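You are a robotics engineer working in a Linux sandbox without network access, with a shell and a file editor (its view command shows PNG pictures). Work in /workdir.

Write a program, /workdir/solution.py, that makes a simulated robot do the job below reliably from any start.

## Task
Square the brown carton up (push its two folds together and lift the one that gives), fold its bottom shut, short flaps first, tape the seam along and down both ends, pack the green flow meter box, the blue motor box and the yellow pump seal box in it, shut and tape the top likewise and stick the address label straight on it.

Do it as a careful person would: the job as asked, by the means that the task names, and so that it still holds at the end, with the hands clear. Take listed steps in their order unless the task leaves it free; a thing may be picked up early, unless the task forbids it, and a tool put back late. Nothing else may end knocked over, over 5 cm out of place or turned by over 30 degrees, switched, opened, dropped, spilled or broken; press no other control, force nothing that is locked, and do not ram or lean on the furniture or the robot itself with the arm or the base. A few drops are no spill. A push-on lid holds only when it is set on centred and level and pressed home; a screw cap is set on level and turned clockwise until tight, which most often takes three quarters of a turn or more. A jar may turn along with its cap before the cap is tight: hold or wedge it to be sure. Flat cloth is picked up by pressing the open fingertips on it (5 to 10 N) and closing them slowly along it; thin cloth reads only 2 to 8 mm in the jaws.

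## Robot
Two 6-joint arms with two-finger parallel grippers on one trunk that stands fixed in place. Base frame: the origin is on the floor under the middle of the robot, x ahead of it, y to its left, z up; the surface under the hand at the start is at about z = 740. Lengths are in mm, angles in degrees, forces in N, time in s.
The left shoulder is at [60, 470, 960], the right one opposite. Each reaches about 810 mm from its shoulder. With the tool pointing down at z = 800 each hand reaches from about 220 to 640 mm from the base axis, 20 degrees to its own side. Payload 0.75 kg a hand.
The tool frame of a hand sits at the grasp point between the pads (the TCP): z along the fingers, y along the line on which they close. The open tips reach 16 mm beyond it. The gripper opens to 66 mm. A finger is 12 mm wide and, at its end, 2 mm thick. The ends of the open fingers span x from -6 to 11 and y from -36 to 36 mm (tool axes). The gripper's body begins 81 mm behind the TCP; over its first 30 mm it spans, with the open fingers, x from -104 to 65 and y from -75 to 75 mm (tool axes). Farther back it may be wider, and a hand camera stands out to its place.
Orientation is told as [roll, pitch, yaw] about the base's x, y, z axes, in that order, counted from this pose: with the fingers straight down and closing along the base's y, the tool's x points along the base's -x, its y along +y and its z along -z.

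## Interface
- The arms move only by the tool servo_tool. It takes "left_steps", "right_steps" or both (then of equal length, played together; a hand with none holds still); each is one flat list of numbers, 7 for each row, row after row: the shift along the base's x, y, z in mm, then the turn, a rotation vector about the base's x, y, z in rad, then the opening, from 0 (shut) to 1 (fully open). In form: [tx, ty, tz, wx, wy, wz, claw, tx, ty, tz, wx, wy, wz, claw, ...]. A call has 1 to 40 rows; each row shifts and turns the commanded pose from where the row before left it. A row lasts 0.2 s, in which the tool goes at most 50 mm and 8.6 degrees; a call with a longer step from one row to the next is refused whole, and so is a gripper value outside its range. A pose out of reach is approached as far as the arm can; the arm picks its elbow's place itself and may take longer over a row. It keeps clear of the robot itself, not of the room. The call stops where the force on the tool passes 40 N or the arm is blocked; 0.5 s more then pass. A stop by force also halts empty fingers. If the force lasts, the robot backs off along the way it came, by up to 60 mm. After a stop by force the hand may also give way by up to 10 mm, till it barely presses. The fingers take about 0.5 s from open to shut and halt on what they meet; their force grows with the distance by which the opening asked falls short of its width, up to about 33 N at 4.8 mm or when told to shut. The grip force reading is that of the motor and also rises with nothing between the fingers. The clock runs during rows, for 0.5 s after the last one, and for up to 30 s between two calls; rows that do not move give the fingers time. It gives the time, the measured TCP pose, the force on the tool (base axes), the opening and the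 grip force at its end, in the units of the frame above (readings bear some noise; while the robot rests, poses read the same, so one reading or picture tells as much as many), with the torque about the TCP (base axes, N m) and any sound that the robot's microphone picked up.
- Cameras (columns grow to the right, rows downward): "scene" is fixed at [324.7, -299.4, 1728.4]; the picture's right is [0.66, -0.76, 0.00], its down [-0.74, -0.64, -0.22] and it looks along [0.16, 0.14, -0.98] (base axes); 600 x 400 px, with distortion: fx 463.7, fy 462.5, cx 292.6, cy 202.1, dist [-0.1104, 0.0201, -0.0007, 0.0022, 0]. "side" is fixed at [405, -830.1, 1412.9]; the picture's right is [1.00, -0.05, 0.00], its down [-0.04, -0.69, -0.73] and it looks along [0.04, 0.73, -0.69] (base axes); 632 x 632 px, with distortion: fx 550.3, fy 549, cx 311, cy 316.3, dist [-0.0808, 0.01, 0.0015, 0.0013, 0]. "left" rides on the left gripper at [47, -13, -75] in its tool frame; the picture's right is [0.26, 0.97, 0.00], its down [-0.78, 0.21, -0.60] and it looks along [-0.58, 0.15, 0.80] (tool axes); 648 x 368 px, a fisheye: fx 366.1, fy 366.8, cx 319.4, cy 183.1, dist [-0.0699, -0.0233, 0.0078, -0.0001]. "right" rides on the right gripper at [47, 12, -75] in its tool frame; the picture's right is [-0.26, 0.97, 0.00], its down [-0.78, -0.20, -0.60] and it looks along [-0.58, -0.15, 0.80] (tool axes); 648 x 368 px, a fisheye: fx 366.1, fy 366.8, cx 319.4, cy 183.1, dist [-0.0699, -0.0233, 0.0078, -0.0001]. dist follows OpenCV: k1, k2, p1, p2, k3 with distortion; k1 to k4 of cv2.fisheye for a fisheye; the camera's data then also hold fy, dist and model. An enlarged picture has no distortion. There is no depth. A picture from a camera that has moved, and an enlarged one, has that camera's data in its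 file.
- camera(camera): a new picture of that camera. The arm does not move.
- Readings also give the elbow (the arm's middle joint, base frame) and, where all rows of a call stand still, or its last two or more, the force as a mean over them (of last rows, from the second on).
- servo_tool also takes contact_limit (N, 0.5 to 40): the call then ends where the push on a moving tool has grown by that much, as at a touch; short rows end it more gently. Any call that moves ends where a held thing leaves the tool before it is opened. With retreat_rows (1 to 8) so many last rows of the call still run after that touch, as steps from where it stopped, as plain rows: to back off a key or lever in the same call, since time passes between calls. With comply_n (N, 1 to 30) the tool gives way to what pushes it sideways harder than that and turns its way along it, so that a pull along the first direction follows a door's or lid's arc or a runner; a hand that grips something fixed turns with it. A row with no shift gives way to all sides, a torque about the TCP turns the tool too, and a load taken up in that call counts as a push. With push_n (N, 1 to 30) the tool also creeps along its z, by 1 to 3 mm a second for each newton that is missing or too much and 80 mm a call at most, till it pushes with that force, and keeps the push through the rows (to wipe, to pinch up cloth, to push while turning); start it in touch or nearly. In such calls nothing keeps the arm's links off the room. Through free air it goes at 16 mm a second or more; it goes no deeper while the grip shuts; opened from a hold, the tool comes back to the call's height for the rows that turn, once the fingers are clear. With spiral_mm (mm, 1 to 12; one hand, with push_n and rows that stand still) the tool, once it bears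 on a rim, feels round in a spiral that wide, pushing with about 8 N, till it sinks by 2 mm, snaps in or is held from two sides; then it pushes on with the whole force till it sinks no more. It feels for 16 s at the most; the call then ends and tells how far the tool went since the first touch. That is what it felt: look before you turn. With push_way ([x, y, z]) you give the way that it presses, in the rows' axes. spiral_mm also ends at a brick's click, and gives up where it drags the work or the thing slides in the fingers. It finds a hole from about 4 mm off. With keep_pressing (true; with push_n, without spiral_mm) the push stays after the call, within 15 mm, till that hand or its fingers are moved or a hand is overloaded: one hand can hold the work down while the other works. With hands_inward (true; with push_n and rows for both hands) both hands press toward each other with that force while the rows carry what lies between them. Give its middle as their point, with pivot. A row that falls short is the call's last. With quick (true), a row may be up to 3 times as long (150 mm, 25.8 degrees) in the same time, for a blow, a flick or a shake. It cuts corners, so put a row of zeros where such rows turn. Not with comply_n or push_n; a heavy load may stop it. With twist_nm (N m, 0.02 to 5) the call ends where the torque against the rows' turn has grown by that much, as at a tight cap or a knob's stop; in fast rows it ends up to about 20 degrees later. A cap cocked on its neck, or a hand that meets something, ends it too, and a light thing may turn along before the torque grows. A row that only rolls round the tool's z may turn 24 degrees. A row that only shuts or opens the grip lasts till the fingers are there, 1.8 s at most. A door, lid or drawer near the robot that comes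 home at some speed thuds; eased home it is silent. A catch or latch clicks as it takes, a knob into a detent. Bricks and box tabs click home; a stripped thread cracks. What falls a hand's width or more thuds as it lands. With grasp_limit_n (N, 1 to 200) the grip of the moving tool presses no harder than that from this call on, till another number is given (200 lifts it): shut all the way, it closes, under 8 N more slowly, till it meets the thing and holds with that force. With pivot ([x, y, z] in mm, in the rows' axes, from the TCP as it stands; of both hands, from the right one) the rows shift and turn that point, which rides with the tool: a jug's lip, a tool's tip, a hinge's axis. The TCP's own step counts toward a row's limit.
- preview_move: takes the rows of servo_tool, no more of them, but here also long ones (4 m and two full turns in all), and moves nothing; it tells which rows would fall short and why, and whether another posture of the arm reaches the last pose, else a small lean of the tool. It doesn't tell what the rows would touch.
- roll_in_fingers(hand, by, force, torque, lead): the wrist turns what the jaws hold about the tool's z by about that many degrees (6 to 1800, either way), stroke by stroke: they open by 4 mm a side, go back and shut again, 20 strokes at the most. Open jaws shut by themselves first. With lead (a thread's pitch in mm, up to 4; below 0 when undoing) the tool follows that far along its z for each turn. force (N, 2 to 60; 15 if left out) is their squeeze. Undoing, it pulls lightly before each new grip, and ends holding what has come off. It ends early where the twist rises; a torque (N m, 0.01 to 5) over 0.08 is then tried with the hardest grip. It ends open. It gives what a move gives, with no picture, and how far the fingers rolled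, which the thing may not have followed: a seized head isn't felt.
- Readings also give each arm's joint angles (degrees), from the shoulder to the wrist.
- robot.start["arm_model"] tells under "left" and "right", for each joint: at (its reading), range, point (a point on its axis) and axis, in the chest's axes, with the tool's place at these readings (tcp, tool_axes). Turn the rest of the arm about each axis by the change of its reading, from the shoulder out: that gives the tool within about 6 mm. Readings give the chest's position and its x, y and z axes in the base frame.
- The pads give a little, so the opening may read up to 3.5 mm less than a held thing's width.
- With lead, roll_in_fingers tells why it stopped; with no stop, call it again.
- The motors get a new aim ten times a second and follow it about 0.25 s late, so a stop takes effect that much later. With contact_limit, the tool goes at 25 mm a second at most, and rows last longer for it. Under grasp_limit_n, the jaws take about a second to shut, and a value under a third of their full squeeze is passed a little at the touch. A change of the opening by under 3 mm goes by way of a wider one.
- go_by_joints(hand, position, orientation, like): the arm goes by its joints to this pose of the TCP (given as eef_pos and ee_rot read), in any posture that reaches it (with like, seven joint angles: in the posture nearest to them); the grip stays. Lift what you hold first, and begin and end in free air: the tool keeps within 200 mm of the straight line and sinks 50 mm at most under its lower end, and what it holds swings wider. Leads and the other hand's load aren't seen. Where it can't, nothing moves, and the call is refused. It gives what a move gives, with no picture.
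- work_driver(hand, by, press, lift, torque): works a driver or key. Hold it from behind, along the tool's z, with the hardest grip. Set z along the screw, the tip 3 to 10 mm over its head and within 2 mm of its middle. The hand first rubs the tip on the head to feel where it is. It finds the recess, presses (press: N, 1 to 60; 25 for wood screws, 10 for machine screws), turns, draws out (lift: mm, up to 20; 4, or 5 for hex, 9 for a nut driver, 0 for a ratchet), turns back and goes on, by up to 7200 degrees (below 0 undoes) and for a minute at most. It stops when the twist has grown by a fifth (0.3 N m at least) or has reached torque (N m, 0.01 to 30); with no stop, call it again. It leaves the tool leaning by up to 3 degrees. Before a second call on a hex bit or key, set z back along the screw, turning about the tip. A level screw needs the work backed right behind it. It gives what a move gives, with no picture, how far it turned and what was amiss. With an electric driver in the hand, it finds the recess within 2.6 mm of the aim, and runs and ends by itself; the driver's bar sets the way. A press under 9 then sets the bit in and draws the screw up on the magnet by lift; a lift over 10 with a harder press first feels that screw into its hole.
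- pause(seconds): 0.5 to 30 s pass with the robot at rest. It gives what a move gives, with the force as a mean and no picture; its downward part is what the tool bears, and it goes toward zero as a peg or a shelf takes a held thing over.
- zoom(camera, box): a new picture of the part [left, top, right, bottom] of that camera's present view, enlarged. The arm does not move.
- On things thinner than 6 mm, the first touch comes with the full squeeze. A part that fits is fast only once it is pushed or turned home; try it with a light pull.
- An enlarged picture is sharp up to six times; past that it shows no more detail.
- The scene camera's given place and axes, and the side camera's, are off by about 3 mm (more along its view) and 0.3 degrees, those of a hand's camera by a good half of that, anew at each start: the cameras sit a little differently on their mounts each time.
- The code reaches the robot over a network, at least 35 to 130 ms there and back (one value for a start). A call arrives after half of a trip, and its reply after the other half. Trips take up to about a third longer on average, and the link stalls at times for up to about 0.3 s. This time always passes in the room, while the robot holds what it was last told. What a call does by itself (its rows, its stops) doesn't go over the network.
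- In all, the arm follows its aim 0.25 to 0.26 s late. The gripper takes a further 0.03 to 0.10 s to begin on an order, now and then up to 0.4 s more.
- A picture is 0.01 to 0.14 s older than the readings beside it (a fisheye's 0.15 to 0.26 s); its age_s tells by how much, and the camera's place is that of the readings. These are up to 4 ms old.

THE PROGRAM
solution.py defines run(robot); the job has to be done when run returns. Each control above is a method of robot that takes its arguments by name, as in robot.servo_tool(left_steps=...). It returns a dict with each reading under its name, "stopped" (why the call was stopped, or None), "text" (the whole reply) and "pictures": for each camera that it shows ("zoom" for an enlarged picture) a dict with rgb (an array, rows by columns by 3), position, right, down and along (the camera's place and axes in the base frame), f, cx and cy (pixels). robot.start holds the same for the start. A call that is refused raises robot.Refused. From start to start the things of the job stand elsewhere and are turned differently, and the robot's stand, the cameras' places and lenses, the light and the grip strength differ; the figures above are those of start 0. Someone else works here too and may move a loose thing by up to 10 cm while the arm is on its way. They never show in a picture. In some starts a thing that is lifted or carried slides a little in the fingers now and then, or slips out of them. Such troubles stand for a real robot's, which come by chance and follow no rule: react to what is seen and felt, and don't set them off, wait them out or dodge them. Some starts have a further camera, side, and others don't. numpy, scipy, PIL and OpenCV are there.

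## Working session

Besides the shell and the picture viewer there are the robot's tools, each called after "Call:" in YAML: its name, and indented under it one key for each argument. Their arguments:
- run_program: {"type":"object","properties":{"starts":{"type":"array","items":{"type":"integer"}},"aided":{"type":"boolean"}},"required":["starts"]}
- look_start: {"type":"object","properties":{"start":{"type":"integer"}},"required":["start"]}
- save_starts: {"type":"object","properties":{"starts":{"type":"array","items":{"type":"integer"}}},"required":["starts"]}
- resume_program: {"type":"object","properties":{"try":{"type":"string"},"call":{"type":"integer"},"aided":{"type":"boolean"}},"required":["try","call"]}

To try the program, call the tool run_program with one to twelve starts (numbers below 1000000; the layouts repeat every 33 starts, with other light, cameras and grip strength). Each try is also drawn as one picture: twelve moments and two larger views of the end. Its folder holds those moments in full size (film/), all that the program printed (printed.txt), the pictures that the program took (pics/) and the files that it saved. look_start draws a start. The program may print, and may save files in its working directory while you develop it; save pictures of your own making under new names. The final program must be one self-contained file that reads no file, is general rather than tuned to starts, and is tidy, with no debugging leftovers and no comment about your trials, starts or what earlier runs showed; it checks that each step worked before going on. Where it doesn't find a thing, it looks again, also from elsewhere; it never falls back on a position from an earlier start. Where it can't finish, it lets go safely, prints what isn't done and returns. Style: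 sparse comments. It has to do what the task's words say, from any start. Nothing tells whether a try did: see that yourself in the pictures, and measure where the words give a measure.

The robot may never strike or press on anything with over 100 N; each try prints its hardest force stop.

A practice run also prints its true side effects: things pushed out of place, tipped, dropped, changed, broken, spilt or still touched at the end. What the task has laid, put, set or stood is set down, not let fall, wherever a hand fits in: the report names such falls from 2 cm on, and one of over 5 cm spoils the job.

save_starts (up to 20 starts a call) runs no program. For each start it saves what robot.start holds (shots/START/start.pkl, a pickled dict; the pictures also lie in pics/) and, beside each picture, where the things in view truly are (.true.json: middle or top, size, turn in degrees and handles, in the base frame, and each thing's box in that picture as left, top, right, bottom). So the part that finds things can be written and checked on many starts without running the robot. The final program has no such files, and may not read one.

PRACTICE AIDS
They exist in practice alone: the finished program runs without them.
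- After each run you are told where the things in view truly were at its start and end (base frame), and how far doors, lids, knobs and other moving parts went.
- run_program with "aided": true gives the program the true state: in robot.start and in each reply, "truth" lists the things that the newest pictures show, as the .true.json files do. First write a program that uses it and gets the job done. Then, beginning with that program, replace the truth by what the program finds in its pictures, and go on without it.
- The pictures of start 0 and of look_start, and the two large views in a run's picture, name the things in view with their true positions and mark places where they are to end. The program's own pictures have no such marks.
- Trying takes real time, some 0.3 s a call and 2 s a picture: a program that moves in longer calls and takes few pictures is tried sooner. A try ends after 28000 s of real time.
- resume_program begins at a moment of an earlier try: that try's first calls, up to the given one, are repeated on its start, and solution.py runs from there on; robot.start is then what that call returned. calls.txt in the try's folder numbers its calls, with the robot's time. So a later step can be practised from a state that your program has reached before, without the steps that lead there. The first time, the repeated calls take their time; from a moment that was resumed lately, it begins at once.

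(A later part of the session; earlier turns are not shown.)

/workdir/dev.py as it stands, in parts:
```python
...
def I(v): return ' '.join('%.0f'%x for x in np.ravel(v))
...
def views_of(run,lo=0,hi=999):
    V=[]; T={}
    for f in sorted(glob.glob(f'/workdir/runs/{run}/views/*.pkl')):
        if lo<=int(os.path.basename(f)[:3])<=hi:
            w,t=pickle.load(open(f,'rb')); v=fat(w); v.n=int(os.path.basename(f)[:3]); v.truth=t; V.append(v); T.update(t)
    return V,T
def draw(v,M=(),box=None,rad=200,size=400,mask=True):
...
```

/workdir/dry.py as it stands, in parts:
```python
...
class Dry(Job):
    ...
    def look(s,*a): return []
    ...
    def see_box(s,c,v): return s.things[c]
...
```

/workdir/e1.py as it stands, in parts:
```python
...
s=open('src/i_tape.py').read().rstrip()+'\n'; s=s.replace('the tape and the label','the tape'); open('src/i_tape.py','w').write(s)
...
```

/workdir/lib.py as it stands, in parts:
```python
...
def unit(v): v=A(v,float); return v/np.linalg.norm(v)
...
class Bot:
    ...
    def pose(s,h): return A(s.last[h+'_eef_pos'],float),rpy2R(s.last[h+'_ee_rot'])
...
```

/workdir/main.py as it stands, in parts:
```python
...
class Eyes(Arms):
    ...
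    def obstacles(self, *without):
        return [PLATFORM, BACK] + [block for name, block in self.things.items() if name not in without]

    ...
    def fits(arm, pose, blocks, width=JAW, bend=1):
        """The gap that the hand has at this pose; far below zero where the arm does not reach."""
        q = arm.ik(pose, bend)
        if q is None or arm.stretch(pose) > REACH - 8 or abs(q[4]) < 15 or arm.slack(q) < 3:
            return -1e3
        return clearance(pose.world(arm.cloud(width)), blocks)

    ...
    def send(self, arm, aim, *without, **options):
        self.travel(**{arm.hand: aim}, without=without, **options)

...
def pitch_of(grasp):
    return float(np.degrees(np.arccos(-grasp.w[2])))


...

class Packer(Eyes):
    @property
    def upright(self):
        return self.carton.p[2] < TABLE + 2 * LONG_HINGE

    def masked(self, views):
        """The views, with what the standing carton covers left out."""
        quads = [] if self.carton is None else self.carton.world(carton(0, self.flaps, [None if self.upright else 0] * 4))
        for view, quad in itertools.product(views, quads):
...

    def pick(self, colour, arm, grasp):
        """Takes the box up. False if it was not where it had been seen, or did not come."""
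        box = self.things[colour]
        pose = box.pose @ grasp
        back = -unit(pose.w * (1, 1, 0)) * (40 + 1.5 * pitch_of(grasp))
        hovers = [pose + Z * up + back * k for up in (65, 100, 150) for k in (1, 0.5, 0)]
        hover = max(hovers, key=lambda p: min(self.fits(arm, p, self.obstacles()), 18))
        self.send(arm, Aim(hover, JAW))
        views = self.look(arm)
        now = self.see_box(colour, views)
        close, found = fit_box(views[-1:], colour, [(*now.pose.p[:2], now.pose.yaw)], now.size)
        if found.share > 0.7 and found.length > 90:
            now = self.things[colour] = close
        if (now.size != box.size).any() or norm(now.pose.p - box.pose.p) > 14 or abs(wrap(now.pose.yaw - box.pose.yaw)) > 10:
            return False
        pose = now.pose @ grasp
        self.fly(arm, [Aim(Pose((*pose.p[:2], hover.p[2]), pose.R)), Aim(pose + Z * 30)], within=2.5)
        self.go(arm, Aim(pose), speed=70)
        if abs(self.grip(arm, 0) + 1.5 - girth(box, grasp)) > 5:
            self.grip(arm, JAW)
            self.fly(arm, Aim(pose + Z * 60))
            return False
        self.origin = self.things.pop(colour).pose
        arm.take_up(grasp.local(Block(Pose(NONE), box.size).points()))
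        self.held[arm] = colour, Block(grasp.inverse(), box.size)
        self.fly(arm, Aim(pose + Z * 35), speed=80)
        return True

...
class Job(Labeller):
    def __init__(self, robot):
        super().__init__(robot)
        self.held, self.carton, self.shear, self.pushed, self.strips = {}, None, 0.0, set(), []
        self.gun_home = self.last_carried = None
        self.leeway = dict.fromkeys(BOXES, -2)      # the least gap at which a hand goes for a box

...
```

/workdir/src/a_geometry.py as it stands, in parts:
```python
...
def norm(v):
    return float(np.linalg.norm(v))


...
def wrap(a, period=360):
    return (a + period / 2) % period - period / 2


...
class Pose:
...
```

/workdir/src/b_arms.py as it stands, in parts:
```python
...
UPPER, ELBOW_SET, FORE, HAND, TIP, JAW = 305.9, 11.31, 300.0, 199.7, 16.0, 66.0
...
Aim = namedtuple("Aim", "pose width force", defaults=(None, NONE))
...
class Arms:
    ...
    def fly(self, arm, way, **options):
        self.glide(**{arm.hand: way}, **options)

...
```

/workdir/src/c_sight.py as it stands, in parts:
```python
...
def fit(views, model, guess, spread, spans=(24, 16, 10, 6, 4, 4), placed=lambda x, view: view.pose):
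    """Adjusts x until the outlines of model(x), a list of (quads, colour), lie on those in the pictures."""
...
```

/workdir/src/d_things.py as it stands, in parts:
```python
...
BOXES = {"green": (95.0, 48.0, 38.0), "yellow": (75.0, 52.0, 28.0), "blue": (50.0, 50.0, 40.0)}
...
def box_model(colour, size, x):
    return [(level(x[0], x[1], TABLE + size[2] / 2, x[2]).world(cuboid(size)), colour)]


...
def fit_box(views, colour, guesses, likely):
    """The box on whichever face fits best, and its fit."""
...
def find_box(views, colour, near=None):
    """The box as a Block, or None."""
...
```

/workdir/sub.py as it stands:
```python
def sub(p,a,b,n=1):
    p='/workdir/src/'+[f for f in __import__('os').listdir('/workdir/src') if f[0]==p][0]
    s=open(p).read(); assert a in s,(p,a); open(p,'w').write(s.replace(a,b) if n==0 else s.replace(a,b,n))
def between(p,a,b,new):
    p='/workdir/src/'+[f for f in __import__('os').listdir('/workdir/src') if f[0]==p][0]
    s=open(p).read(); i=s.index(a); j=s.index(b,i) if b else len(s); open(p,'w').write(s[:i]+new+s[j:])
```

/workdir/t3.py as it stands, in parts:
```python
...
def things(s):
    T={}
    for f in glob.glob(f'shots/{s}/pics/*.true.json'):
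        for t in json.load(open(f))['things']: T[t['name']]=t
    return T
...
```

```bash
cd /workdir; cat src/c_sight.py; ls runs/090_start185/views | head -60 | tr '\n' ' '
```

```text
# ---------------------------------------------------------------- pictures

# hue, its tolerance, and the strengths of colour between which a pixel begins to count and counts fully
COLOURS = {"brown": (-58, 15, 0, 0.37), "tape": (-59, 12, 0.44, 0.68), "yellow": (-82, 13, 0, 0.8),
           "green": (-147, 28, 0, 0.7), "blue": (133, 25, 0, 0.55), "red": (-6, 22, 0, 0.75)}
RIM = np.linspace(0, 1, 11)[:, None]
Fit = namedtuple("Fit", "x share length")


def camera_pose(picture):
    return Pose(picture["position"], axes(vec(*picture["along"]), vec(*picture["down"])))


def ramp(value, low, high):
    return np.clip((value - low) / (high - low), 0, 1)


def sample(image, uv):
    uv = uv.astype(np.float32)
    return cv2.remap(image, uv[..., 0], uv[..., 1], cv2.INTER_LINEAR, borderValue=np.nan)


def grey_of(rgb):
    """The colour cast and the brightness of the grey that fills most of a picture."""
    p = rgb.reshape(-1, 3)[::7] + 8.0
    tint, cast = np.log(p[:, ::2] / p[:, 1:2]), np.zeros(2)
    for radius in (0.2, 0.12, 0.08, 0.05):
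        grey = (p[:, 1] > 50) & (p.max(1) < 250) & (np.linalg.norm(tint - cast, axis=1) < radius)
        if grey.sum() < 50:
            return cast, np.median(p[:, 1])
        cast = np.median(tint[grey], 0)
    return cast, np.percentile(p[grey, 1], 60)


class View:
    def __init__(self, name, picture, grey=None):
        self.name, self.data, self.told = name, picture, camera_pose(picture)
        self.pose, self.grey, self.maps = self.told, grey or grey_of(picture["rgb"]), {}
        p = cv2.GaussianBlur(picture["rgb"].astype(np.float32), (0, 0), 0.7) + 8
        tint = np.log(p[..., ::2] / p[..., 1:2]) - self.grey[0]
        self.hue, self.strength = np.degrees(np.arctan2(tint[..., 1], tint[..., 0])), np.linalg.norm(tint, axis=-1)
        self.redness, self.light = tint[..., 0].astype(np.float32), (p[..., 1] / self.grey[1]).astype(np.float32)
        self.clear = np.ones_like(self.light)

    def map(self, colour):
        if colour not in self.maps:
            if colour == "white":
                m = ramp(self.light, 1.1, 1.7) * ramp(self.strength, 0.3, 0.15)
            else:
                hue, tolerance, low, high = COLOURS[colour]
                m = ramp(self.strength, low, high) * ramp(np.abs(wrap(self.hue - hue)), tolerance + 4, tolerance - 4)
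            if colour in BOXES:
                printed = np.maximum(m, self.map("white") * cv2.dilate(m, np.ones((25, 25))))
                m = cv2.morphologyEx(printed, cv2.MORPH_CLOSE, np.ones((5, 5)))
            self.maps[colour] = m.astype(np.float32)
        return self.maps[colour]

    def project(self, points, pose=None):
        q, d = (pose or self.pose).local(points), self.data
        r = np.hypot(q[..., 0], q[..., 1]) + 1e-9
        angle = np.arctan2(r, q[..., 2])
        if d.get("model") == "fisheye":
            t = np.minimum(angle, 1.25)
            out = t * np.polyval([*d["dist"][::-1], 1], t * t) + angle - t
        else:
            out = np.tan(np.minimum(angle, 1.0))
        x, y = q[..., 0] / r * out, q[..., 1] / r * out
        if d.get("model") == "radial":
            k1, k2, p1, p2, k3 = d["dist"]
            s = np.polyval([k3, k2, k1, 1], out ** 2)
            x, y = (x * s + 2 * p1 * x * y + p2 * (out ** 2 + 2 * x * x),
                    y * s + 2 * p2 * x * y + p1 * (out ** 2 + 2 * y * y))
        return np.stack([d["cx"] + d["f"] * x, d["cy"] + d.get("fy", d["f"]) * y], -1)

    def hide(self, points):
        points = points[self.pose.local(points)[:, 2] > 15]
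        if len(points) > 2:
            hull = cv2.convexHull(self.project(points).astype(np.int32))
            cv2.fillConvexPoly(self.clear, hull, 0)
            cv2.polylines(self.clear, [hull], True, 0, 5)

    def of(self, image, points):
        """The image's values at these points; nan where they are not in sight."""
        uv = self.project(points)
        return np.where(sample(self.clear, uv) > 0.5, sample(image, uv), np.nan)

    def at(self, colour, points):
        return self.of(self.map(colour), points)


def seen(views, colour, points):
    values = np.array([view.at(colour, points) for view in views])
    count = np.isfinite(values).sum(0)
    return np.where(count > 0, np.nansum(values, 0) / np.maximum(count, 1), np.nan)


def grid(xs, ys, z):
    return np.stack(np.meshgrid(xs, ys, [z], indexing="ij"), -1)[:, :, 0].astype(float)


def blobs(views, colour, z, close, narrow=3):
    """Patches of a colour in the plane at height z, the largest first, as (area, middle, sides, yaw)."""
    points = grid(np.arange(190, 730, 3), np.arange(-850, 520, 3), z)
    mask = (np.nan_to_num(seen(views, colour, points)) > 0.55).astype(np.uint8)
    mask = cv2.morphologyEx(mask, cv2.MORPH_CLOSE, np.ones((close, close), np.uint8))
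    mask = cv2.morphologyEx(mask, cv2.MORPH_OPEN, np.ones((narrow, narrow), np.uint8))
    found = []
    for contour in cv2.findContours(mask, cv2.RETR_EXTERNAL, cv2.CHAIN_APPROX_NONE)[0]:
        middle, sides, yaw = cv2.minAreaRect(points[contour[:, 0, 1], contour[:, 0, 0], :2].astype(np.float32))
        found.append((cv2.contourArea(contour) * 9, middle, sorted(sides)[::-1], yaw + 90 * (sides[1] > sides[0])))
    return sorted(found, reverse=True)


def rims(quads):
    return quads[:, :, None] * (1 - RIM) + np.roll(quads, -1, 1)[:, :, None] * RIM


def outline(view, pose, quads, colour, span):
    """Matches a model's outline with the nearest border of its colour, within span millimetres."""
    points = rims(quads)
    uv = view.project(points, pose)
    mask = np.zeros_like(view.light)
    for polygon in uv.reshape(len(quads), -1, 2):
        cv2.fillPoly(mask, [(polygon * 8).astype(np.int32)], 1, shift=3)
    along = np.gradient(uv, axis=2)
    length = np.linalg.norm(along, axis=-1) + 1e-9
    normal = along[..., ::-1] * (1, -1) / length[..., None]
    normal *= np.sign(((uv - uv.mean((1, 2), keepdims=True)) * normal).sum(-1))[..., None]
    scale = np.linalg.norm(points - pose.p, axis=-1).ravel() / view.data["f"]
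    uv, normal = uv.reshape(-1, 2), normal.reshape(-1, 2)
    across = uv[:, None] + normal[:, None] * vec(-2.5, 2.2)[:, None]
    inside, outside = sample(mask, across).T
    usable = (inside > 0.5) & (outside < 0.3) & (sample(view.clear, across).min(1) > 0.5)
    i = np.flatnonzero(usable & np.tile((RIM[:, 0] > 0) & (RIM[:, 0] < 1), len(quads) * 4))
    if not len(i):
        return None
    step, k = np.maximum(0.5, span / scale[i] / 12), np.arange(-12, 13)
    line = uv[i, None] + normal[i, None] * (np.arange(-16, 17) * step[:, None])[..., None]
    shade = sample(view.map(colour), line)
    drop = np.nan_to_num(sum(shade[:, 4 - j:29 - j] - shade[:, 4 + j:29 + j] for j in range(1, 5)) / 4)
    drop = np.maximum(drop, 0) * (sample(view.clear, line)[:, 6:31] > 0.5)
    best = np.argmax(drop * (1 - (k / 17) ** 2), 1)
    top = drop[np.arange(len(i)), best]
    peak = np.maximum(drop - 0.6 * top[:, None], 0) * (np.abs(np.arange(25) - best[:, None]) < 4) + 1e-9 * (k == 0)
    border = uv[i] + normal[i] * (peak @ k / peak.sum(1) * step)[:, None]
    return i, normal[i] * scale[i, None], border, ramp(top, 0.2, 0.45), length.ravel()[i] * scale[i]


def fit(views, model, guess, spread, spans=(24, 16, 10, 6, 4, 4), placed=lambda x, view: view.pose):
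    """Adjusts x until the outlines of model(x), a list of (quads, colour), lie on those in the pictures."""
    n, blur = len(guess), np.eye(len(views)) * 0.5      # pixels by which colours may spread in each picture
    guess, spread, state = np.array(guess, float), np.array(spread, float), np.zeros(n + len(views))
    for span in spans:
        trials = guess + (state[:n] + np.eye(n + 1, n, -1) * 0.02) * spread
        models = [[(rims(quads).reshape(-1, 3), quads, colour) for quads, colour in model(t)] for t in trials]
        matches = []
        for view, spreading in zip(views, blur):
            poses = [placed(t, view) for t in trials]
            for part, (_, quads, colour) in enumerate(models[0]):
                match = outline(view, poses[0], quads, colour, span)
                if match:
                    i, normal, border, weight, length = match
                    local = np.array([pose.local(m[part][0][i]) for pose, m in zip(poses, models)])
                    errors = ((view.project(local, Pose(NONE)) - border) * normal).sum(-1)
                    growth = np.outer(spreading, np.linalg.norm(normal, axis=1))
                    matches.append(np.vstack([errors[0] + state[n:] @ growth, weight, length,
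                                              (errors[1:] - errors[0]) / 0.02, growth]))
        if not matches:
            return Fit(trials[0], 0.0, 0.0)
        (start, weight, length), slope = np.split(np.hstack(matches), [3])
        step, soft = np.zeros(len(state)), span / 3.5
        for _ in range(5):
            error = start + step @ slope
            weighted = slope * weight * length / 8 / (1 + (error / soft) ** 2) ** 2 / max(soft, 1.5) ** 2
            step = np.linalg.solve(weighted @ slope.T + np.eye(len(state)), -weighted @ start - state)
        state += step
    good = length @ ((weight > 0.3) & (np.abs(error) < 3))
    return Fit(guess + state[:n] * spread, good / length.sum(), good)
002_scene.pkl 003_side.pkl 004_scene.pkl 005_side.pkl 008_left.pkl 009_right.pkl 012_left.pkl 013_right.pkl 016_left.pkl 017_right.pkl 020_left.pkl 021_right.pkl 024_left.pkl 025_right.pkl 029_left.pkl 030_right.pkl 033_left.pkl 034_right.pkl 036_scene.pkl 037_side.pkl 038_scene.pkl 039_side.pkl 040_scene.pkl 041_side.pkl 042_scene.pkl 043_side.pkl 044_scene.pkl 045_side.pkl 046_scene.pkl 047_side.pkl 049_scene.pkl 050_side.pkl 051_scene.pkl 052_side.pkl 053_scene.pkl 054_side.pkl 056_scene.pkl 057_side.pkl 058_left.pkl 060_scene.pkl 061_side.pkl 063_scene.pkl 064_side.pkl 065_left.pkl 067_scene.pkl 068_side.pkl 070_scene.pkl 071_side.pkl 072_left.pkl 074_scene.pkl 075_side.pkl 077_scene.pkl 078_side.pkl 079_left.pkl 081_scene.pkl 082_side.pkl 084_scene.pkl 085_side.pkl 086_left.pkl 088_scene.pkl 
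```

```bash
cd /workdir; cat > t70.py <<'E'
from dev import *
V,T=views_of('090_start185',53,65)
D={v.n:v for v in V}
print(T['green flow meter box'])
def show(tag,b,f=None): print(tag,b and (I([*b.pose.p,b.pose.yaw]),b.size),f and '%.2f %.0f'%(f.share,f.length))
a=find_box([D[53],D[54]],'green'); show('fixed',a)
a=find_box([D[53],D[54]],'green',a); show('fixed',a)
n=find_box([D[56],D[57],D[58]],'green',a); show('all',n)
c,f=fit_box([D[58]],'green',[(*n.pose.p[:2],n.pose.yaw)],n.size); show('close',c,f)
A,B,C=BOXES['green']
for size in ((A,B,C),(A,C,B),(B,C,A)):
    for vs in ([D[58]],[D[56]],[D[57]],[D[56],D[57]],[D[56],D[57],D[58]]):
        f=fit(vs,lambda x:box_model('green',size,x),(*n.pose.p[:2],n.pose.yaw),(20,20,25)); print(size,[v.name for v in vs],I(f.x),'%.2f %.0f'%(f.share,f.length))
b=find_box([D[60],D[61]],'green',c); show('after',b)
ims=[draw(D[k],box_model('green',x.size,(*x.pose.p[:2],x.pose.yaw)),x.pose.p,110) for x in (a,c) for k in (56,57,58)]
cv2.imwrite('v/s.png',np.vstack([np.hstack(ims[:3]),np.hstack(ims[3:])]))
E
./py t70.py
```

```text
{'name': 'green flow meter box', 'centre': [382.0, 138.0, 759.0], 'size': [95.0, 48.0, 38.0], 'yaw': 157.0, 'tilt': 0, 'foot_top_z': [740.0, 778.0]}
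fixed ('380 137 759 157', array([95., 48., 38.])) None
fixed ('380 137 759 157', array([95., 48., 38.])) None
all ('380 138 759 157', array([95., 48., 38.])) None
close ('365 145 759 157', array([95., 48., 38.])) 0.72 315
(95.0, 48.0, 38.0) ['left'] 365 145 157 0.72 315
(95.0, 48.0, 38.0) ['scene'] 380 139 157 1.00 526
(95.0, 48.0, 38.0) ['side'] 380 138 157 0.00 0
(95.0, 48.0, 38.0) ['scene', 'side'] 380 139 157 1.00 526
(95.0, 48.0, 38.0) ['scene', 'side', 'left'] 380 138 157 0.94 827
(95.0, 38.0, 48.0) ['left'] 379 139 151 0.60 250
(95.0, 38.0, 48.0) ['scene'] 375 152 169 0.58 318
(95.0, 38.0, 48.0) ['side'] 380 138 157 0.00 0
(95.0, 38.0, 48.0) ['scene', 'side'] 375 152 169 0.58 318
(95.0, 38.0, 48.0) ['scene', 'side', 'left'] 382 142 157 0.50 435
(48.0, 38.0, 95.0) ['left'] 382 140 159 0.20 90
(48.0, 38.0, 95.0) ['scene'] 361 151 158 0.22 120
(48.0, 38.0, 95.0) ['side'] 380 138 157 0.00 0
(48.0, 38.0, 95.0) ['scene', 'side'] 361 151 158 0.22 120
(48.0, 38.0, 95.0) ['scene', 'side', 'left'] 361 151 157 0.22 216
after ('380 137 759 157', array([95., 48., 38.])) None
```

View /workdir/v/s.png

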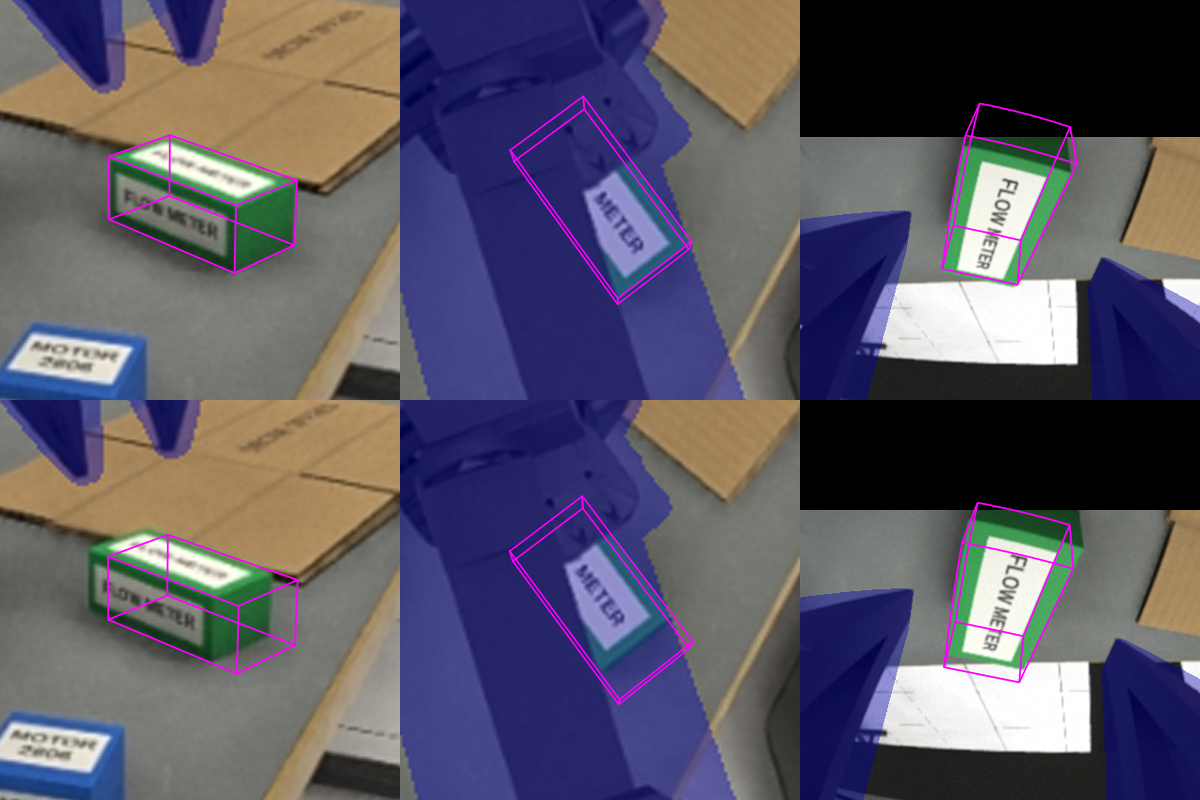

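```bash
cd /workdir; cat > e5.py <<'E'
from sub import *
sub('f','''class Packer(Eyes):''','''def alike(box, other, within):
    turned = abs(wrap(box.pose.yaw - other.pose.yaw))
    return (box.size == other.size).all() and norm(box.pose.p - other.pose.p) < within and turned < 10


class Packer(Eyes):''')
between('f','''    def pick(self, colour, arm, grasp):''','''        self.fly(arm, [Aim(Pose((*pose.p[:2], hover.p[2]), pose.R)), Aim(pose + Z * 30)], within=2.5)''','''    def second_look(self, colour, arm):
        """The box as the hand sees it from above, or None if it has moved. A view that misled once is overruled."""
        box, views = self.things[colour], self.look(arm)
        now = self.see_box(colour, views)
        close, found = fit_box(views[-1:], colour, [(*now.pose.p[:2], now.pose.yaw)], now.size)
        if found.share > (0.7 if alike(close, now, 7) else 0.88) and found.length > 90:
            now = self.things[colour] = close
        if alike(now, box, 14):
            return now
        if self.doubted and alike(self.doubted, box, 5):
            self.things[colour], self.doubted = box, None
            return box
        self.doubted = box
        return None

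    def pick(self, colour, arm, grasp):
        """Takes the box up. False if it was not where it had been seen, or did not come."""
        pose = self.things[colour].pose @ grasp
        back = -unit(pose.w * (1, 1, 0)) * (40 + 1.5 * pitch_of(grasp))
        hovers = [pose + Z * up + back * k for up in (65, 100, 150) for k in (1, 0.5, 0)]
        hover = max(hovers, key=lambda p: min(self.fits(arm, p, self.obstacles()), 18))
        self.send(arm, Aim(hover, JAW))
        box = self.second_look(colour, arm)
        if not box:
            return False
        pose = box.pose @ grasp
''')
sub('k','self.gun_home = self.last_carried = None','self.gun_home = self.last_carried = self.doubted = None')
E
./py e5.py && ./mk; cat src/h_flaps.py src/i_tape.py
```

```text
# ---------------------------------------------------------------- the flaps

PIVOT = 23.0     # the carton is turned over about a line this far below the middle of its walls


def short_flap(box, side, angle, force=0, gap=0, up=0):
    """Shut fingertips on the near (side -1) or far (side 1) short flap."""
    inward, reach = -box.u * side, np.interp(angle, (0, 90, 140), (64, 56, 38))
    lean = np.interp(angle, (0, 60, 110), (-5, 5, 15)) if side > 0 else np.interp(angle, (90, 120), (25, 15))
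    normal = Z * sin(angle) - inward * cos(angle)
    point = box(LONG * side, 12 * side, SHORT_HINGE + up) + (inward * sin(angle) + Z * cos(angle)) * reach
    return tips(point + normal * (CARD + 2 + gap), turn(np.cross(inward, Z), lean) @ down(box.yaw + 90 * side, 14), 0,
                -normal * force)


def over_shorts(box, up, force=0):
    return tips(box(0, -23, SHORT_HINGE + up), down(box.yaw + 79, 8), JAW, -Z * force)


def flap_edge(box, side, angle, push=0, press=0, up=0, back=0):
    """The slanted side of level fingers on the edge of the left (side 1) or right (side -1) long flap."""
    R = down(box.yaw + (-56 if side > 0 else 116), np.interp(angle, (0, 45, 62), (98, 88, 78)))
    point = box(-36 * side, (SHORT + back - FLAP * sin(angle)) * side, LONG_HINGE + FLAP * cos(angle) + CARD * sin(angle) + up)
    return tips(point + R @ (-14, 0, 25), R, 0, -box.v * side * push - Z * press)


def long_flap(box, side, angle, push=0, press=0, gap=0, up=0, along=28):
    """Shut fingertips on the face of a long flap."""
    normal = box.v * side * cos(angle) + Z * sin(angle)
    point = box(-along * side, (SHORT - 62 * sin(angle)) * side, LONG_HINGE + 62 * cos(angle) + up) + normal * (CARD + 4 + gap)
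    R = down(box.yaw - 56, 47) if side > 0 else down(box.yaw + 95, 36)
    return tips(point, R, 0, -box.v * side * push - Z * press)


def on_longs(where, box, *step, **place):
    return dict(left=where(box, 1, *step, **place), right=where(box, -1, *step, **place))


def over_seam(box, up=0, width=None, force=0, aside=0):
    """A fingertip on either long flap."""
    return tips(box(-45, aside - 4, LONG_HINGE + CARD + 4 + up), down(box.yaw - 27, 42), width, -Z * force)


def beside_seam(box, up=0, force=0, aside=0):
    return tips(box(5, 52 + aside, LONG_HINGE + CARD + 4 + up), down(box.yaw - 66, 50), 20, -Z * force)


def inside_flap(box, side, angle, push=0, press=0, gap=0, up=0):
    """Shut fingers against the inner side of a long flap's edge."""
    R = down(box.yaw - 48, 42 + angle / 5) if side > 0 else down(box.yaw + 85, 30 + angle / 10)
    point = box(0, (SHORT + FLAP * sin(angle) - 13 - gap) * side, LONG_HINGE + FLAP * cos(angle) + up)
    return tips(point + R[:, 2] * 20, R, 0, box.v * side * push - Z * press)


def squeeze(box, angle, up, force=0, gap=0):
    """Both hands on the long walls: the left's shut tips are a pivot, the right's open ones turn the carton."""
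    roll, middle = turn(box.v, 25 - angle), box(0, 0, up - PIVOT)
    R = turn(roll @ box.u, -25 * cos(angle)) @ roll @ axes(box.v, box.u)
    return dict(left=tips(middle + box.v * (SHORT + CARD + 4 + gap), down(box.yaw - 60, 50), 0, -box.v * force),
                right=tips(middle - box.v * (SHORT + CARD + 2 + gap), R, JAW, box.v * force))


class Folder(Opener):
    def stand(self, pose, flaps):
        self.carton, self.flaps = pose, tuple(flaps)
        points = pose.local(pose.world(carton(0, flaps, (None,) * 4).reshape(-1, 3)))
        low, high = np.r_[points.min(0)[:2], TABLE - pose.p[2]], points.max(0)
        body = Block(pose @ Pose(Z * (low[2] + LONG_HINGE) / 2), (2 * END, 2 * (SHORT + CARD), LONG_HINGE - low[2]))
        self.things["carton"] = Cluster(pose @ Pose((low + high) / 2), high - low, panels(pose, flaps, True)[1::2] + [body])

    def fit_carton(self, views):
        """The best fit of the standing carton: where and as it was, else with other flaps, else in another place."""
        lower, height = ((90,) * 4, TABLE + TOP) if self.upright else ((0,) * 4, TABLE + LONG_HINGE + FLAP)

        def model(x):
            return [(level(x[0], x[1], height, x[2]).world(carton(x[3], x[4:], lower)), "brown")]

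        def fitted(guess):
            return fit(views, model, guess, (20, 20, 8, 2, 4, 4, 4, 4), (40, 28, 18, 12, 7, 4, 4))

        def better(old, guesses):
            new = max(map(fitted, guesses), key=lambda f: f.share, default=old)
            return new if new.share > old.share + 0.03 else old

        found = fitted((*self.carton.p[:2], self.carton.yaw, self.shear, *self.flaps))
        if found.share < 0.6:
            places = brown_places(views, height + 40, self.carton.yaw)
            found = better(found, [(*place, self.shear, *self.flaps) for place in places])
        rests = (-28, 0) if self.upright else (0, 30, 52)
        for flaps in ([4, 6], [4], [6], [5], [7]):
            pushed = ("short" if flaps[0] % 2 else "long") in self.pushed
            if found.share < 0.82 and (pushed or self.upright) and all(self.outlined(i - 4) for i in flaps):
                angles = (0, 80) if flaps[0] % 2 else rests
                found = better(found, [np.where(np.isin(range(8), flaps), angle, found.x) for angle in angles])
        return found, level(*found.x[:2], height, wrap(found.x[2] - SEAM, 180) + SEAM)

    def outlined(self, flap):
        """Whether the carton's outline tells this flap's angle. Over the carton's own bottom it doesn't."""
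        return flap % 2 == 0 and self.flaps[flap] < 16 if self.upright else min(self.flaps) < 88

    def uncovered(self, flap, views):
        """Whether a box shows where the flap should lie over it."""
        a, b, _, c = self.carton.world(carton(0, self.flaps, (None,) * 4)[2 * flap + 1])
        points = grid(np.arange(12, norm(b - a) - 12, 4), np.arange(8, FLAP - 12, 4), 1) @ vec(unit(b - a), unit(c - a), a)
        return (np.fmax.reduce([view.at(colour, points) for view in views for colour in BOXES]) > 0.5).sum() > 24

    def see_carton(self):
        def finder(views):
            found, pose = self.fit_carton(views)
            return (found.x, pose, views) if found.share > 0.62 and found.length > 300 else None

        x, pose, views = self.search(finder, self.carton.p, "the carton")
        flaps = [x[4 + i] if self.outlined(i) else self.flaps[i] for i in range(4)]
        self.shear = x[3]
        self.stand(pose, np.roll(flaps, 2 * (abs(wrap(pose.yaw - x[2])) > 90)))
        if self.upright:
            self.stand(pose, [0 if 25 < angle < 88 and self.uncovered(i, self.steepest(views)) else angle
                              for i, angle in enumerate(self.flaps)])

    def stand_up(self):
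        for _ in range(4):
            self.rest()
            if self.carton is not None:
                if self.fit_carton(self.look())[0].share > 0.66:
                    return
                self.carton = None
            self.square_up()
            self.lift_by_flap()
        raise Trouble("the carton does not stand")

    def approach(self, **aims):
        """Takes the hands to the carton, and makes sure that it is still there."""
        self.travel(**aims)
        found, pose = self.fit_carton(self.look())
        if found.length > 200 and (found.share < 0.5 or norm(pose.p - self.carton.p) > 14):
            raise Trouble("the carton has moved")

    def settle(self):
        """Looks at the carton with the hands at rest, and takes it to the work place if it has strayed."""
        for _ in range(3):
            self.rest()
            self.see_carton()
            box, up = self.carton, 2 * PIVOT * self.upright
            goal = Pose((*self.work.p[:2], box.p[2]), self.work.R)
            if norm(box.p - goal.p) < 22 and abs(box.yaw - goal.yaw) < 9:
                return
            self.approach(**squeeze(box, 184, up + 40, gap=60))
            self.glide(**squeeze(box, 184, up, gap=14), within=3)
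            self.move(**series([squeeze(box, 184, up), squeeze(box, 184, up, 11)]), speed=40)
            lift = 4 if self.upright else 18
            self.move(**series([squeeze(box.toward(goal, t), 184, up + lift, 11) for t in np.linspace(0, 1, 4)]), speed=35)
            self.move(**series([squeeze(goal, 184, up - 2, 11), squeeze(goal, 184, up)]), speed=40)
            self.glide(**series([squeeze(goal, 184, up, gap=15), squeeze(goal, 184, up + 30, gap=45)]), speed=80)
            self.stand(goal, self.flaps)
        raise Trouble("the carton does not stay at the work place")

    def fold_shorts(self):
        """Overbends both short flaps at once. False if they are blocked."""
        box, (left, right), last = self.carton, self.both, 128 if self.upright else 140

        def both(angle, force=0, **place):
            return dict(left=short_flap(box, -1, angle, force, **place), right=short_flap(box, 1, angle, force, **place))

        self.approach(**both(0, gap=25, up=60))
        self.glide(**both(0, gap=18), within=3)
        self.pushed.add("short")
        for angle, force in ((0, 1.5), (15, 4), (35, 4.5), (60, 4.5), (90, 5), (115, 6), (last, 7)):
            self.move(**both(angle, force), speed=70)
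            if angle < 40 and norm(left.pose.p - right.pose.p) > norm(left.goal.p - right.goal.p) + 18:
                self.glide(**series([both(0, gap=18), both(0, gap=25, up=60)]))
                return False
        self.wait(6)
        self.move(**series([both(115, 2), both(90, gap=30)]), speed=100)
        self.glide(**both(90, gap=115))
        self.stand(box, (self.flaps[0], 80, self.flaps[2], 80))
        return True

    def crease_longs(self):
        """Bends the long flaps in by their edges, the first while the right hand holds the short ones down."""
        box, (left, right) = self.carton, self.both
        steps = ((0, 0, 1), (8, 2.5, 4), (18, 2.5, 4), (30, 2, 4), (42, 2, 4), (52, 1.5, 4.5), (62, 1, 4.5))
        self.approach(left=flap_edge(box, 1, 0, up=50, back=30))
        self.send(right, over_shorts(box, 115))
        self.glide(flap_edge(box, 1, 0, up=15), over_shorts(box, 40), within=3)
        self.pushed.add("long")
        self.go(right, over_shorts(box, -1, 3), speed=60)
        for step in steps[:5]:
            self.go(left, flap_edge(box, 1, *step), speed=60)
        self.fly(right, [Aim(over_shorts(box, 115).pose - box.v * 10), Aim(over_shorts(box, 130).pose - box.v * 80)])
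        for step in steps[5:]:
            self.go(left, flap_edge(box, 1, *step), speed=60)
        self.stand(box, (32, 86, *self.flaps[2:]))
        self.fly(right, [flap_edge(box, -1, 0, up=50, back=20), flap_edge(box, -1, 0, up=15)], within=3)
        for step in steps:
            self.go(right, flap_edge(box, -1, *step), speed=60)
        self.wait(2)
        self.glide(**series([on_longs(flap_edge, box, 38, up=5), on_longs(flap_edge, box, 28, up=22, back=10),
                             on_longs(long_flap, box, 30, gap=35, up=25)]), speed=100)
        self.stand(box, (32, 86, 32, 86))

    def press_longs(self):
        box = self.carton
        self.glide(**on_longs(long_flap, box, 32, gap=15), within=3)
        for step in ((32, 1, 1), (44, 1.5, 2), (56, 2, 4), (68, 1.5, 6), (80, 1, 6.5), (90, 0, 7.5)):
            self.move(**on_longs(long_flap, box, *step), speed=60)
        self.wait(3)
        self.glide(**series([on_longs(long_flap, box, 65), on_longs(long_flap, box, 45, gap=25),
                             on_longs(long_flap, box, 30, gap=45, up=20)]), speed=90)
        self.stand(box, (52, 86, 52, 86))

    def shut(self):
        """Folds the short flaps, then the long ones, from whatever state they are in."""
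        for _ in range(9):
            self.settle()
            longs, shorts = self.flaps[::2], self.flaps[1::2]
            if min(longs) > 42 and (min(shorts) > 50 or not self.upright):
                return
            if min(longs) < -14:
                self.unsplay()
            elif min(shorts) < 50 and max(longs) < 16:
                if not self.fold_shorts():
                    self.settle()
                    self.splay()
            elif min(shorts) < 50 and self.upright:
                break
            elif min(longs) < 20:
                self.crease_longs()
                self.press_longs()
            else:
                self.approach(**on_longs(long_flap, self.carton, 30, gap=45, up=25))
                self.press_longs()
        raise Trouble("the flaps do not stay folded")

    def roll_over(self):
        box, drop = self.carton, FLAP - CARD - 2 * PIVOT
        self.approach(**squeeze(box, 0, 40, gap=60))
        self.glide(**squeeze(box, 0, 0, gap=14), within=3)
        self.move(**series([squeeze(box, 0, 0), squeeze(box, 0, 0, 12)]), speed=40)
        for angle, up in ((0, 25), (10, 50), (45, 66), (90, 66), (135, 58), (170, 28), (184, -8), (184, -drop - 2)):
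            self.move(**squeeze(box, angle, up, 12), speed=45, rate=33)
        self.move(**squeeze(box, 184, -drop))
        self.glide(**series([squeeze(box, 184, -drop, gap=15), squeeze(box, 184, 0, gap=45)]), speed=80)
        self.shear = -self.shear
        self.stand(box + Z * (CARD - FLAP), (0, 0, 0, 0))

    def splay(self):
        """Bends the long flaps outward, so that a hand fits between them."""
        box = self.carton

        def both(*step, **place):
            return on_longs(inside_flap, box, *step, **place)

        self.approach(**both(0, gap=10, up=55))
        self.glide(**both(0, gap=12), within=3)
        for step in ((0, 1, 0), (12, 4, 2), (28, 4, 3), (44, 3, 3), (52, 2.5, 3)):
            self.move(**both(*step), speed=60)
        self.glide(**series([both(28, gap=10), both(20, gap=10, up=60)]), speed=100)
        self.stand(box, (-28, 0, -28, 0))

    def unsplay(self):
        box = self.carton

        def both(*step, **place):
            return on_longs(long_flap, box, *step, along=0, **place)

        start = min(self.flaps[0], self.flaps[2])
        self.approach(**both(start, gap=45, up=20))
        self.glide(**both(start, gap=18), within=3)
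        for step in ((start, 1), (-10, 3), (7.5, 3.5, 1)):
            self.move(**both(*step), speed=60)
        self.glide(**series([both(-5, gap=15), both(-5, gap=40, up=40)]), speed=100)
        self.stand(box, (0, 0, 0, 0))

# ---------------------------------------------------------------- the tape

DOWN = 54.0                                             # how far the tape runs down the ends
GUN_GRASP = Pose((-40, -17, -5), down(0, 47, 180))      # the handle's tail bears against the hand
GUN_HOLD = Pose(GUN_GRASP.p, turn(Y, -4) @ GUN_GRASP.R)
GUN_PARTS = {"roll": Block(Pose(ROLL), (106, 106, 58)), "handle": Block(Pose(HANDLE), (128, 28, 30)),
             "nose": Block(Pose((118, -34, 0)), (72, 60, 58))}


class Taper(Folder):
    def lay_gun(self, pose, lie=FLAT_GUN):
        self.gun, self.lie = pose, lie
        self.things.update({name: Block(pose @ lie.pose @ part.pose, part.size) for name, part in GUN_PARTS.items()})

    def hold_gun(self, grasp):
        self.held[self.right] = "gun", Block(grasp.inverse(), NONE)
        points = np.vstack([part.points() for part in GUN_PARTS.values()])
        self.right.take_up(grasp.local(points), 3.5, grasp.local(ROLLER))

    def gun_grasp(self, gun):
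        """At the handle, twisted a little where the hand lacks room; the jaws then turn the gun."""
        blocks = self.obstacles(*GUN_PARTS)[2:] + [PLATFORM]
        for twist in (0, 4, -4, 8, -8, 12, -12, 16, -16):
            pose = gun @ Pose(GUN_GRASP.p, turn(Z, twist) @ GUN_GRASP.R)
            way = [self.right.ik(pose + Z * up) for up in (0, 45, 90)]
            reached = all(q is not None and self.right.slack(q) > 4 and q[3] * way[0][3] > 0 for q in way)
            if reached and clearance(pose.world(self.right.cloud(JAW)), blocks) > 2:
                return pose
        return None

    def handy_place(self, home):
        """Where near its home the gun can be taken."""
        shifts = sorted(itertools.product(range(-45, 46, 15), range(-45, 46, 15), [0]), key=norm)
        for shift, yaw in itertools.product(shifts, (np.clip(home.yaw, -10, 15), 5)):
            place = level(*home.p + shift, yaw)
            if all(self.gun_grasp(place + off) for off in (NONE, X * 8, -X * 8, Y * 8, -Y * 8)):
                return place
        raise Trouble("the right hand does not reach the tape gun")

    def find_gun(self):
        try:
            self.lay_gun(self.search(lambda views: find_gun(self.masked(views)), self.gun.p, "the tape gun"))
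        except Trouble:
            self.lay_gun(*self.search(lambda views: find_fallen_gun(self.masked(views)), self.gun.p, "the tape gun"))

    def handle_way(self, poses):
        """The hand's poses on the lying gun's handle, as far along these poses of the gun as it has room."""
        blocks = self.obstacles(*GUN_PARTS) + [TABLE_TOP]

        def free(pose):
            return min(self.fits(self.right, pose @ Pose(-Z * back), blocks) for back in (0, 60)) > 3

        grasps = [Pose(self.lie.pose(x, HANDLE[1], 0) + Z * 2, turn(X, aslant) @ down(0, tilt, roll))
                  for aslant in (0, 14, -14) for x, tilts in ((-60, (5, 25, -15, -30)), (-100, (5, 25, -15, -30, -45)))
                  for tilt in tilts for roll in (0, 180)]
        return max((list(itertools.takewhile(free, (pose @ grasp for pose in poses))) for grasp in grasps), key=len)

    def lead_gun(self, poses):
        arm, way = self.right, self.handle_way(poses)
        if len(way) < 2:
            raise Trouble("the right hand does not reach the tape gun")
        self.send(arm, Aim(way[0] @ Pose(-Z * 60), JAW))
        self.fly(arm, Aim(way[0] @ Pose(-Z * 40)), within=3)
        self.go(arm, Aim(way[0]), speed=70)
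        if self.grip(arm, 0) > 15:
            self.go(arm, [Aim(pose + Z * 2) for pose in way], speed=80)
        self.grip(arm, JAW)
        self.fly(arm, [Aim(arm.goal @ Pose(-Z * 60)), Aim(arm.lean(arm.goal @ Pose(-Z * 60) + Z * 30))])
        self.lay_gun(poses[len(way) - 1], self.lie)

    def slide_gun(self, place):
        self.lead_gun([self.gun.toward(place, t) for t in np.linspace(0, 1, 7)])

    def tip_gun(self):
        """Tips the fallen gun over one edge, or slides it to where the hand has room for that."""
        edge = Pose((0, self.lie.edge, -29))

        def tipping(place):
            return [place @ edge @ Pose(NONE, turn(X, a)) @ edge.inverse() for a in np.linspace(0, self.lie.tip, 7)]

        places = [self.gun] + [level(455, y, TABLE + 29, 0) for y in (-470, -540, -400)]
        place = max(places, key=lambda p: len(self.handle_way(tipping(p))))
        if place is self.gun:
            self.lead_gun(tipping(place))
        else:
            self.slide_gun(place)

    def take_gun(self):
        arm = self.right
        for _ in range(5):
            self.rest(arm)
            self.find_gun()
            was, pose = self.gun, self.gun_grasp(self.gun)
            if pose is None:
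                self.gun_home = self.gun_home or was
                self.slide_gun(self.handy_place(self.gun_home))
                continue
            self.send(arm, Aim(pose + Z * 90, JAW))
            views = self.masked(self.look(arm))
            self.gun = find_gun(views[-1:], was) or find_gun(views, was) or was + Z * 100
            pose = self.gun_grasp(self.gun)
            if pose is None or norm(self.gun.p - was.p) > 25:
                continue
            self.gun_home = self.gun_home or self.gun
            self.send(arm, Aim(pose + Z * 50), *GUN_PARTS)
            self.fly(arm, Aim(pose + Z * 40), within=2.5)
            self.go(arm, Aim(pose), speed=70)
            if 17 < self.grip(arm, 0) < 27:
                self.hold_gun(GUN_HOLD)
                self.gun_taken = pose
                for name in GUN_PARTS:
                    del self.things[name]
                self.fly(arm, [Aim(pose + Z * 8), Aim(pose + Z * 16), Aim(pose + Z * 90)], speed=80)
                return
            self.grip(arm, JAW)
            self.fly(arm, Aim(pose + Z * 90))
        raise Trouble("the right hand does not get hold of the tape gun")

    def see_gun(self):
        """Finds from the left hand's picture how the gun sits in the right. False if it does not show there."""
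        grasp = self.held[self.right][1].pose.inverse()

        def pose(x):
            return self.right.pose @ grasp.inverse() @ Pose(grasp.p) @ nudge(x) @ Pose(-grasp.p)

        found = fit([self.view("left")], lambda x: gun_model(pose(x)), np.zeros(6), (7, 1, 3, 1.2, 6, 0.6),
                    (40, 28, 18, 12, 7, 4, 4))
        if found.share > 0.35 and found.length > 120:
            self.hold_gun(pose(found.x).inverse() @ self.right.pose)
            return True
        return False

    def feel_gun(self):
        """With the roller on the carton, the hand's height tells how the gun sits in it."""
        gun = self.right.pose @ self.held[self.right][1].pose
        high = gun(*ROLLER)[2] - self.carton(0, 0, TOP + WHEEL)[2]
        self.hold_gun((gun - Z * np.clip(high, -12, 12)).inverse() @ self.right.pose)

    def regrip_gun(self):
        """Stands the gun on its roller beyond the far end, and runs the fingers down its handle."""
        arm, place = self.right, (END + WHEEL + 35, TABLE + WHEEL - TOP - self.carton.p[2], 12)
        self.hold_gun(GUN_HOLD)
        self.go(arm, self.roller(*place, 0, 2), speed=25, contact_limit=14)
        self.grip(arm, 28)
        self.go(arm, self.roller(*place, 0, 3), speed=50)
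        if not 17 < self.grip(arm, 0) < 27:
            raise Slipped("the tape gun slipped out of the fingers")
        self.fly(arm, self.roller(place[0], 20, 11))

    def put_gun(self):
        arm, pose = self.right, self.gun_taken
        self.send(arm, Aim(pose + Z * 60), speed=170)
        self.fly(arm, Aim(pose + Z * 25), within=3)
        self.go(arm, Aim(pose + Z * 14), speed=40)
        self.go(arm, Aim(pose, None, -Z * 2), speed=20, contact_limit=14)
        self.release(arm, JAW)
        self.lay_gun(self.gun)
        self.fly(arm, Aim(pose + Z * 90), speed=100)

    def roller(self, u, w, lean, push=0, press=0, aside=0):
        """The roller's axis over the seam, w above the top, the handle leaning toward the near end."""
        box = self.carton
        R = box.R @ turn(Y, -lean) @ np.column_stack([-Z, X, -Y])
        gun = Pose(box(u, aside, TOP + w) - R @ ROLLER, R)
        return Aim(gun @ self.held[self.right][1].pose.inverse(), None, box.u * push - Z * press)

    def roll(self, way, push, press=0, aside=0):
        """Presses the roller on at the first (u, w, lean) and rolls on."""
        self.go(self.right, [self.roller(*place, push, press, aside) for place in way], speed=25)

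    def unrolled(self):
        """How often the tape has been heard to unroll since this was last asked, counted anew after each snap."""
        heard, self.heard = self.heard, ""
        return [piece.count("rip") for piece in heard.split("snap")]

    def start_strip(self):
        """Rolls the tape up the far end, while the left hand holds the long flaps down."""
        left, right, roller, far, box = self.left, self.right, self.roller, END + WHEEL, self.carton
        self.send(right, roller(far + 35, 30, 13), speed=170)
        self.approach(left=over_seam(box, 75, JAW, aside=15))
        self.see_gun()
        self.glide(over_seam(box, 55, JAW), roller(far + 30, 20, 11), within=3)
        self.go(left, [over_seam(box, 40), over_seam(box, 15, JAW, 6), over_seam(box, 0, 50, 11)], speed=60)
        for tries in range(4):
            self.see_gun()
            self.fly(right, [roller(far + 28, -DOWN, 10), roller(far + 16, -DOWN, 10)], within=2.5)
            self.unrolled()
            self.roll([(far, -DOWN, 10), (far, -3, 10)], -min(4.7 + 0.6 * (tries + len(self.strips)), 6), aside=-2)
            if self.unrolled()[-1]:
                return
            self.fly(right, [Aim(right.goal + box.u * 20), roller(far + 30, 20, 11)], within=3)
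            if not self.see_gun():
                self.regrip_gun()
        raise Trouble("the tape does not stick")

    def lay_strip(self):
        """One strip from the far end over the seam to the near end. False if it did not stick all along."""
        left, right, roller, far, box = self.left, self.right, self.roller, END + WHEEL, self.carton
        self.start_strip()
        self.go(right, [roller(far, 10, 11, -3), roller(far - 4, 22, 12, -1), roller(END - 8, 22, 13, -0.5)], speed=30)
        self.roll([(END - 12, WHEEL, 14)], -1, 6.5, aside=2)
        self.feel_gun()
        self.roll([(END - 12, WHEEL, 14), (45, WHEEL, 15)], -1, 7, aside=2)
        self.fly(left, [over_seam(box, 25), over_seam(box, 40, aside=110), beside_seam(box, 30, aside=40),
                        beside_seam(box, 15)])
        self.go(left, beside_seam(box, force=12), speed=60)
        self.roll([(35, WHEEL, 17), (-92, WHEEL, 40)], -1.5, 7, aside=3)
        self.go(right, [roller(-END - 4, WHEEL, 42, -2, 3), roller(-far - 8, 6, 46, -2, 1), roller(-far - 14, -8, 51, -1, 1),
                        roller(-far - 8, -19, 54, 0, 1)], speed=35)
        stuck = min(self.unrolled()) >= 7
        self.roll([(-far, -21, 55), (-far, 2 - DOWN, 55)], 4.6, 1, aside=4)
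        stuck &= self.unrolled()[0] > 0 and right.pose.p[2] - right.goal.p[2] < 15
        for out in range(25, 170, 20):
            self.go(right, roller(-far - out, min(-46 + out * 0.6, 20), 45), speed=50)
            if self.heard.rfind("snap") > self.heard.rfind("rip"):
                break
        self.glide([beside_seam(box, 25), beside_seam(box, 60, aside=100)], [roller(-far - 70, 40, 40), roller(-far - 30, 90, 30)])
        self.stand(box, (90, 90, 90, 90))
        return stuck

    def taped(self, box, glare=True):
        """Whether both sides of the seam are redder than the card, or glare, from end to end."""
        strip, card = (box.world(grid(np.arange(-100, 101, 4), (-v, v), TOP)) for v in (7, 55))
        shown = np.zeros(strip.shape[:2])
        for view in self.look():
            if np.isfinite(view.of(view.light, card)).any():
                red, light = (view.of(image, strip) - np.nanmedian(view.of(image, card))
                              for image in (view.redness, np.log(view.light)))
                shown = np.fmax(shown, red / 0.2 + np.maximum(light, 0) / 0.3 * glare)
        return (shown < 0.45).sum(0).max() <= 4

    def turn_over(self):
        for _ in range(4):
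            self.rest()
            self.see_carton()
            x, y, yaw = *self.carton.p[:2], self.carton.yaw
            bottom_up = level(x, y, TABLE + LONG_HINGE + FLAP, yaw)
            if not self.taped(bottom_up, glare=not self.upright):
                self.stand(level(x, y, TABLE + TOP, yaw), (0, 0, 0, 0))
                return
            self.stand(bottom_up, (90, 90, 90, 90))
            self.settle()
            self.roll_over()
        raise Trouble("the carton does not turn over")

    def tape(self):
        for _ in range(5):
            if self.gun_home:
                self.return_gun()
            self.settle()
            if self.strips and (any(self.strips) or len(self.strips) > 2) and self.taped(self.carton):
                self.strips = []
                return
            if len(self.strips) < 4:
                self.take_gun()
                self.strips.append(self.lay_strip())
        raise Trouble("the tape does not hold the flaps")

    def return_gun(self):
        for _ in range(8):
            if self.right in self.held:
                self.rest(self.left)
                self.put_gun()
            self.rest()
            self.find_gun()
            if self.lie.tip:
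                self.tip_gun()
            elif norm(self.gun.p - self.gun_home.p) > 22 or abs(wrap(self.gun.yaw - self.gun_home.yaw)) > 12:
                self.slide_gun(self.gun_home)
            else:
                self.gun_home = None
                return
        raise Trouble("the tape gun does not get back to its place")
```

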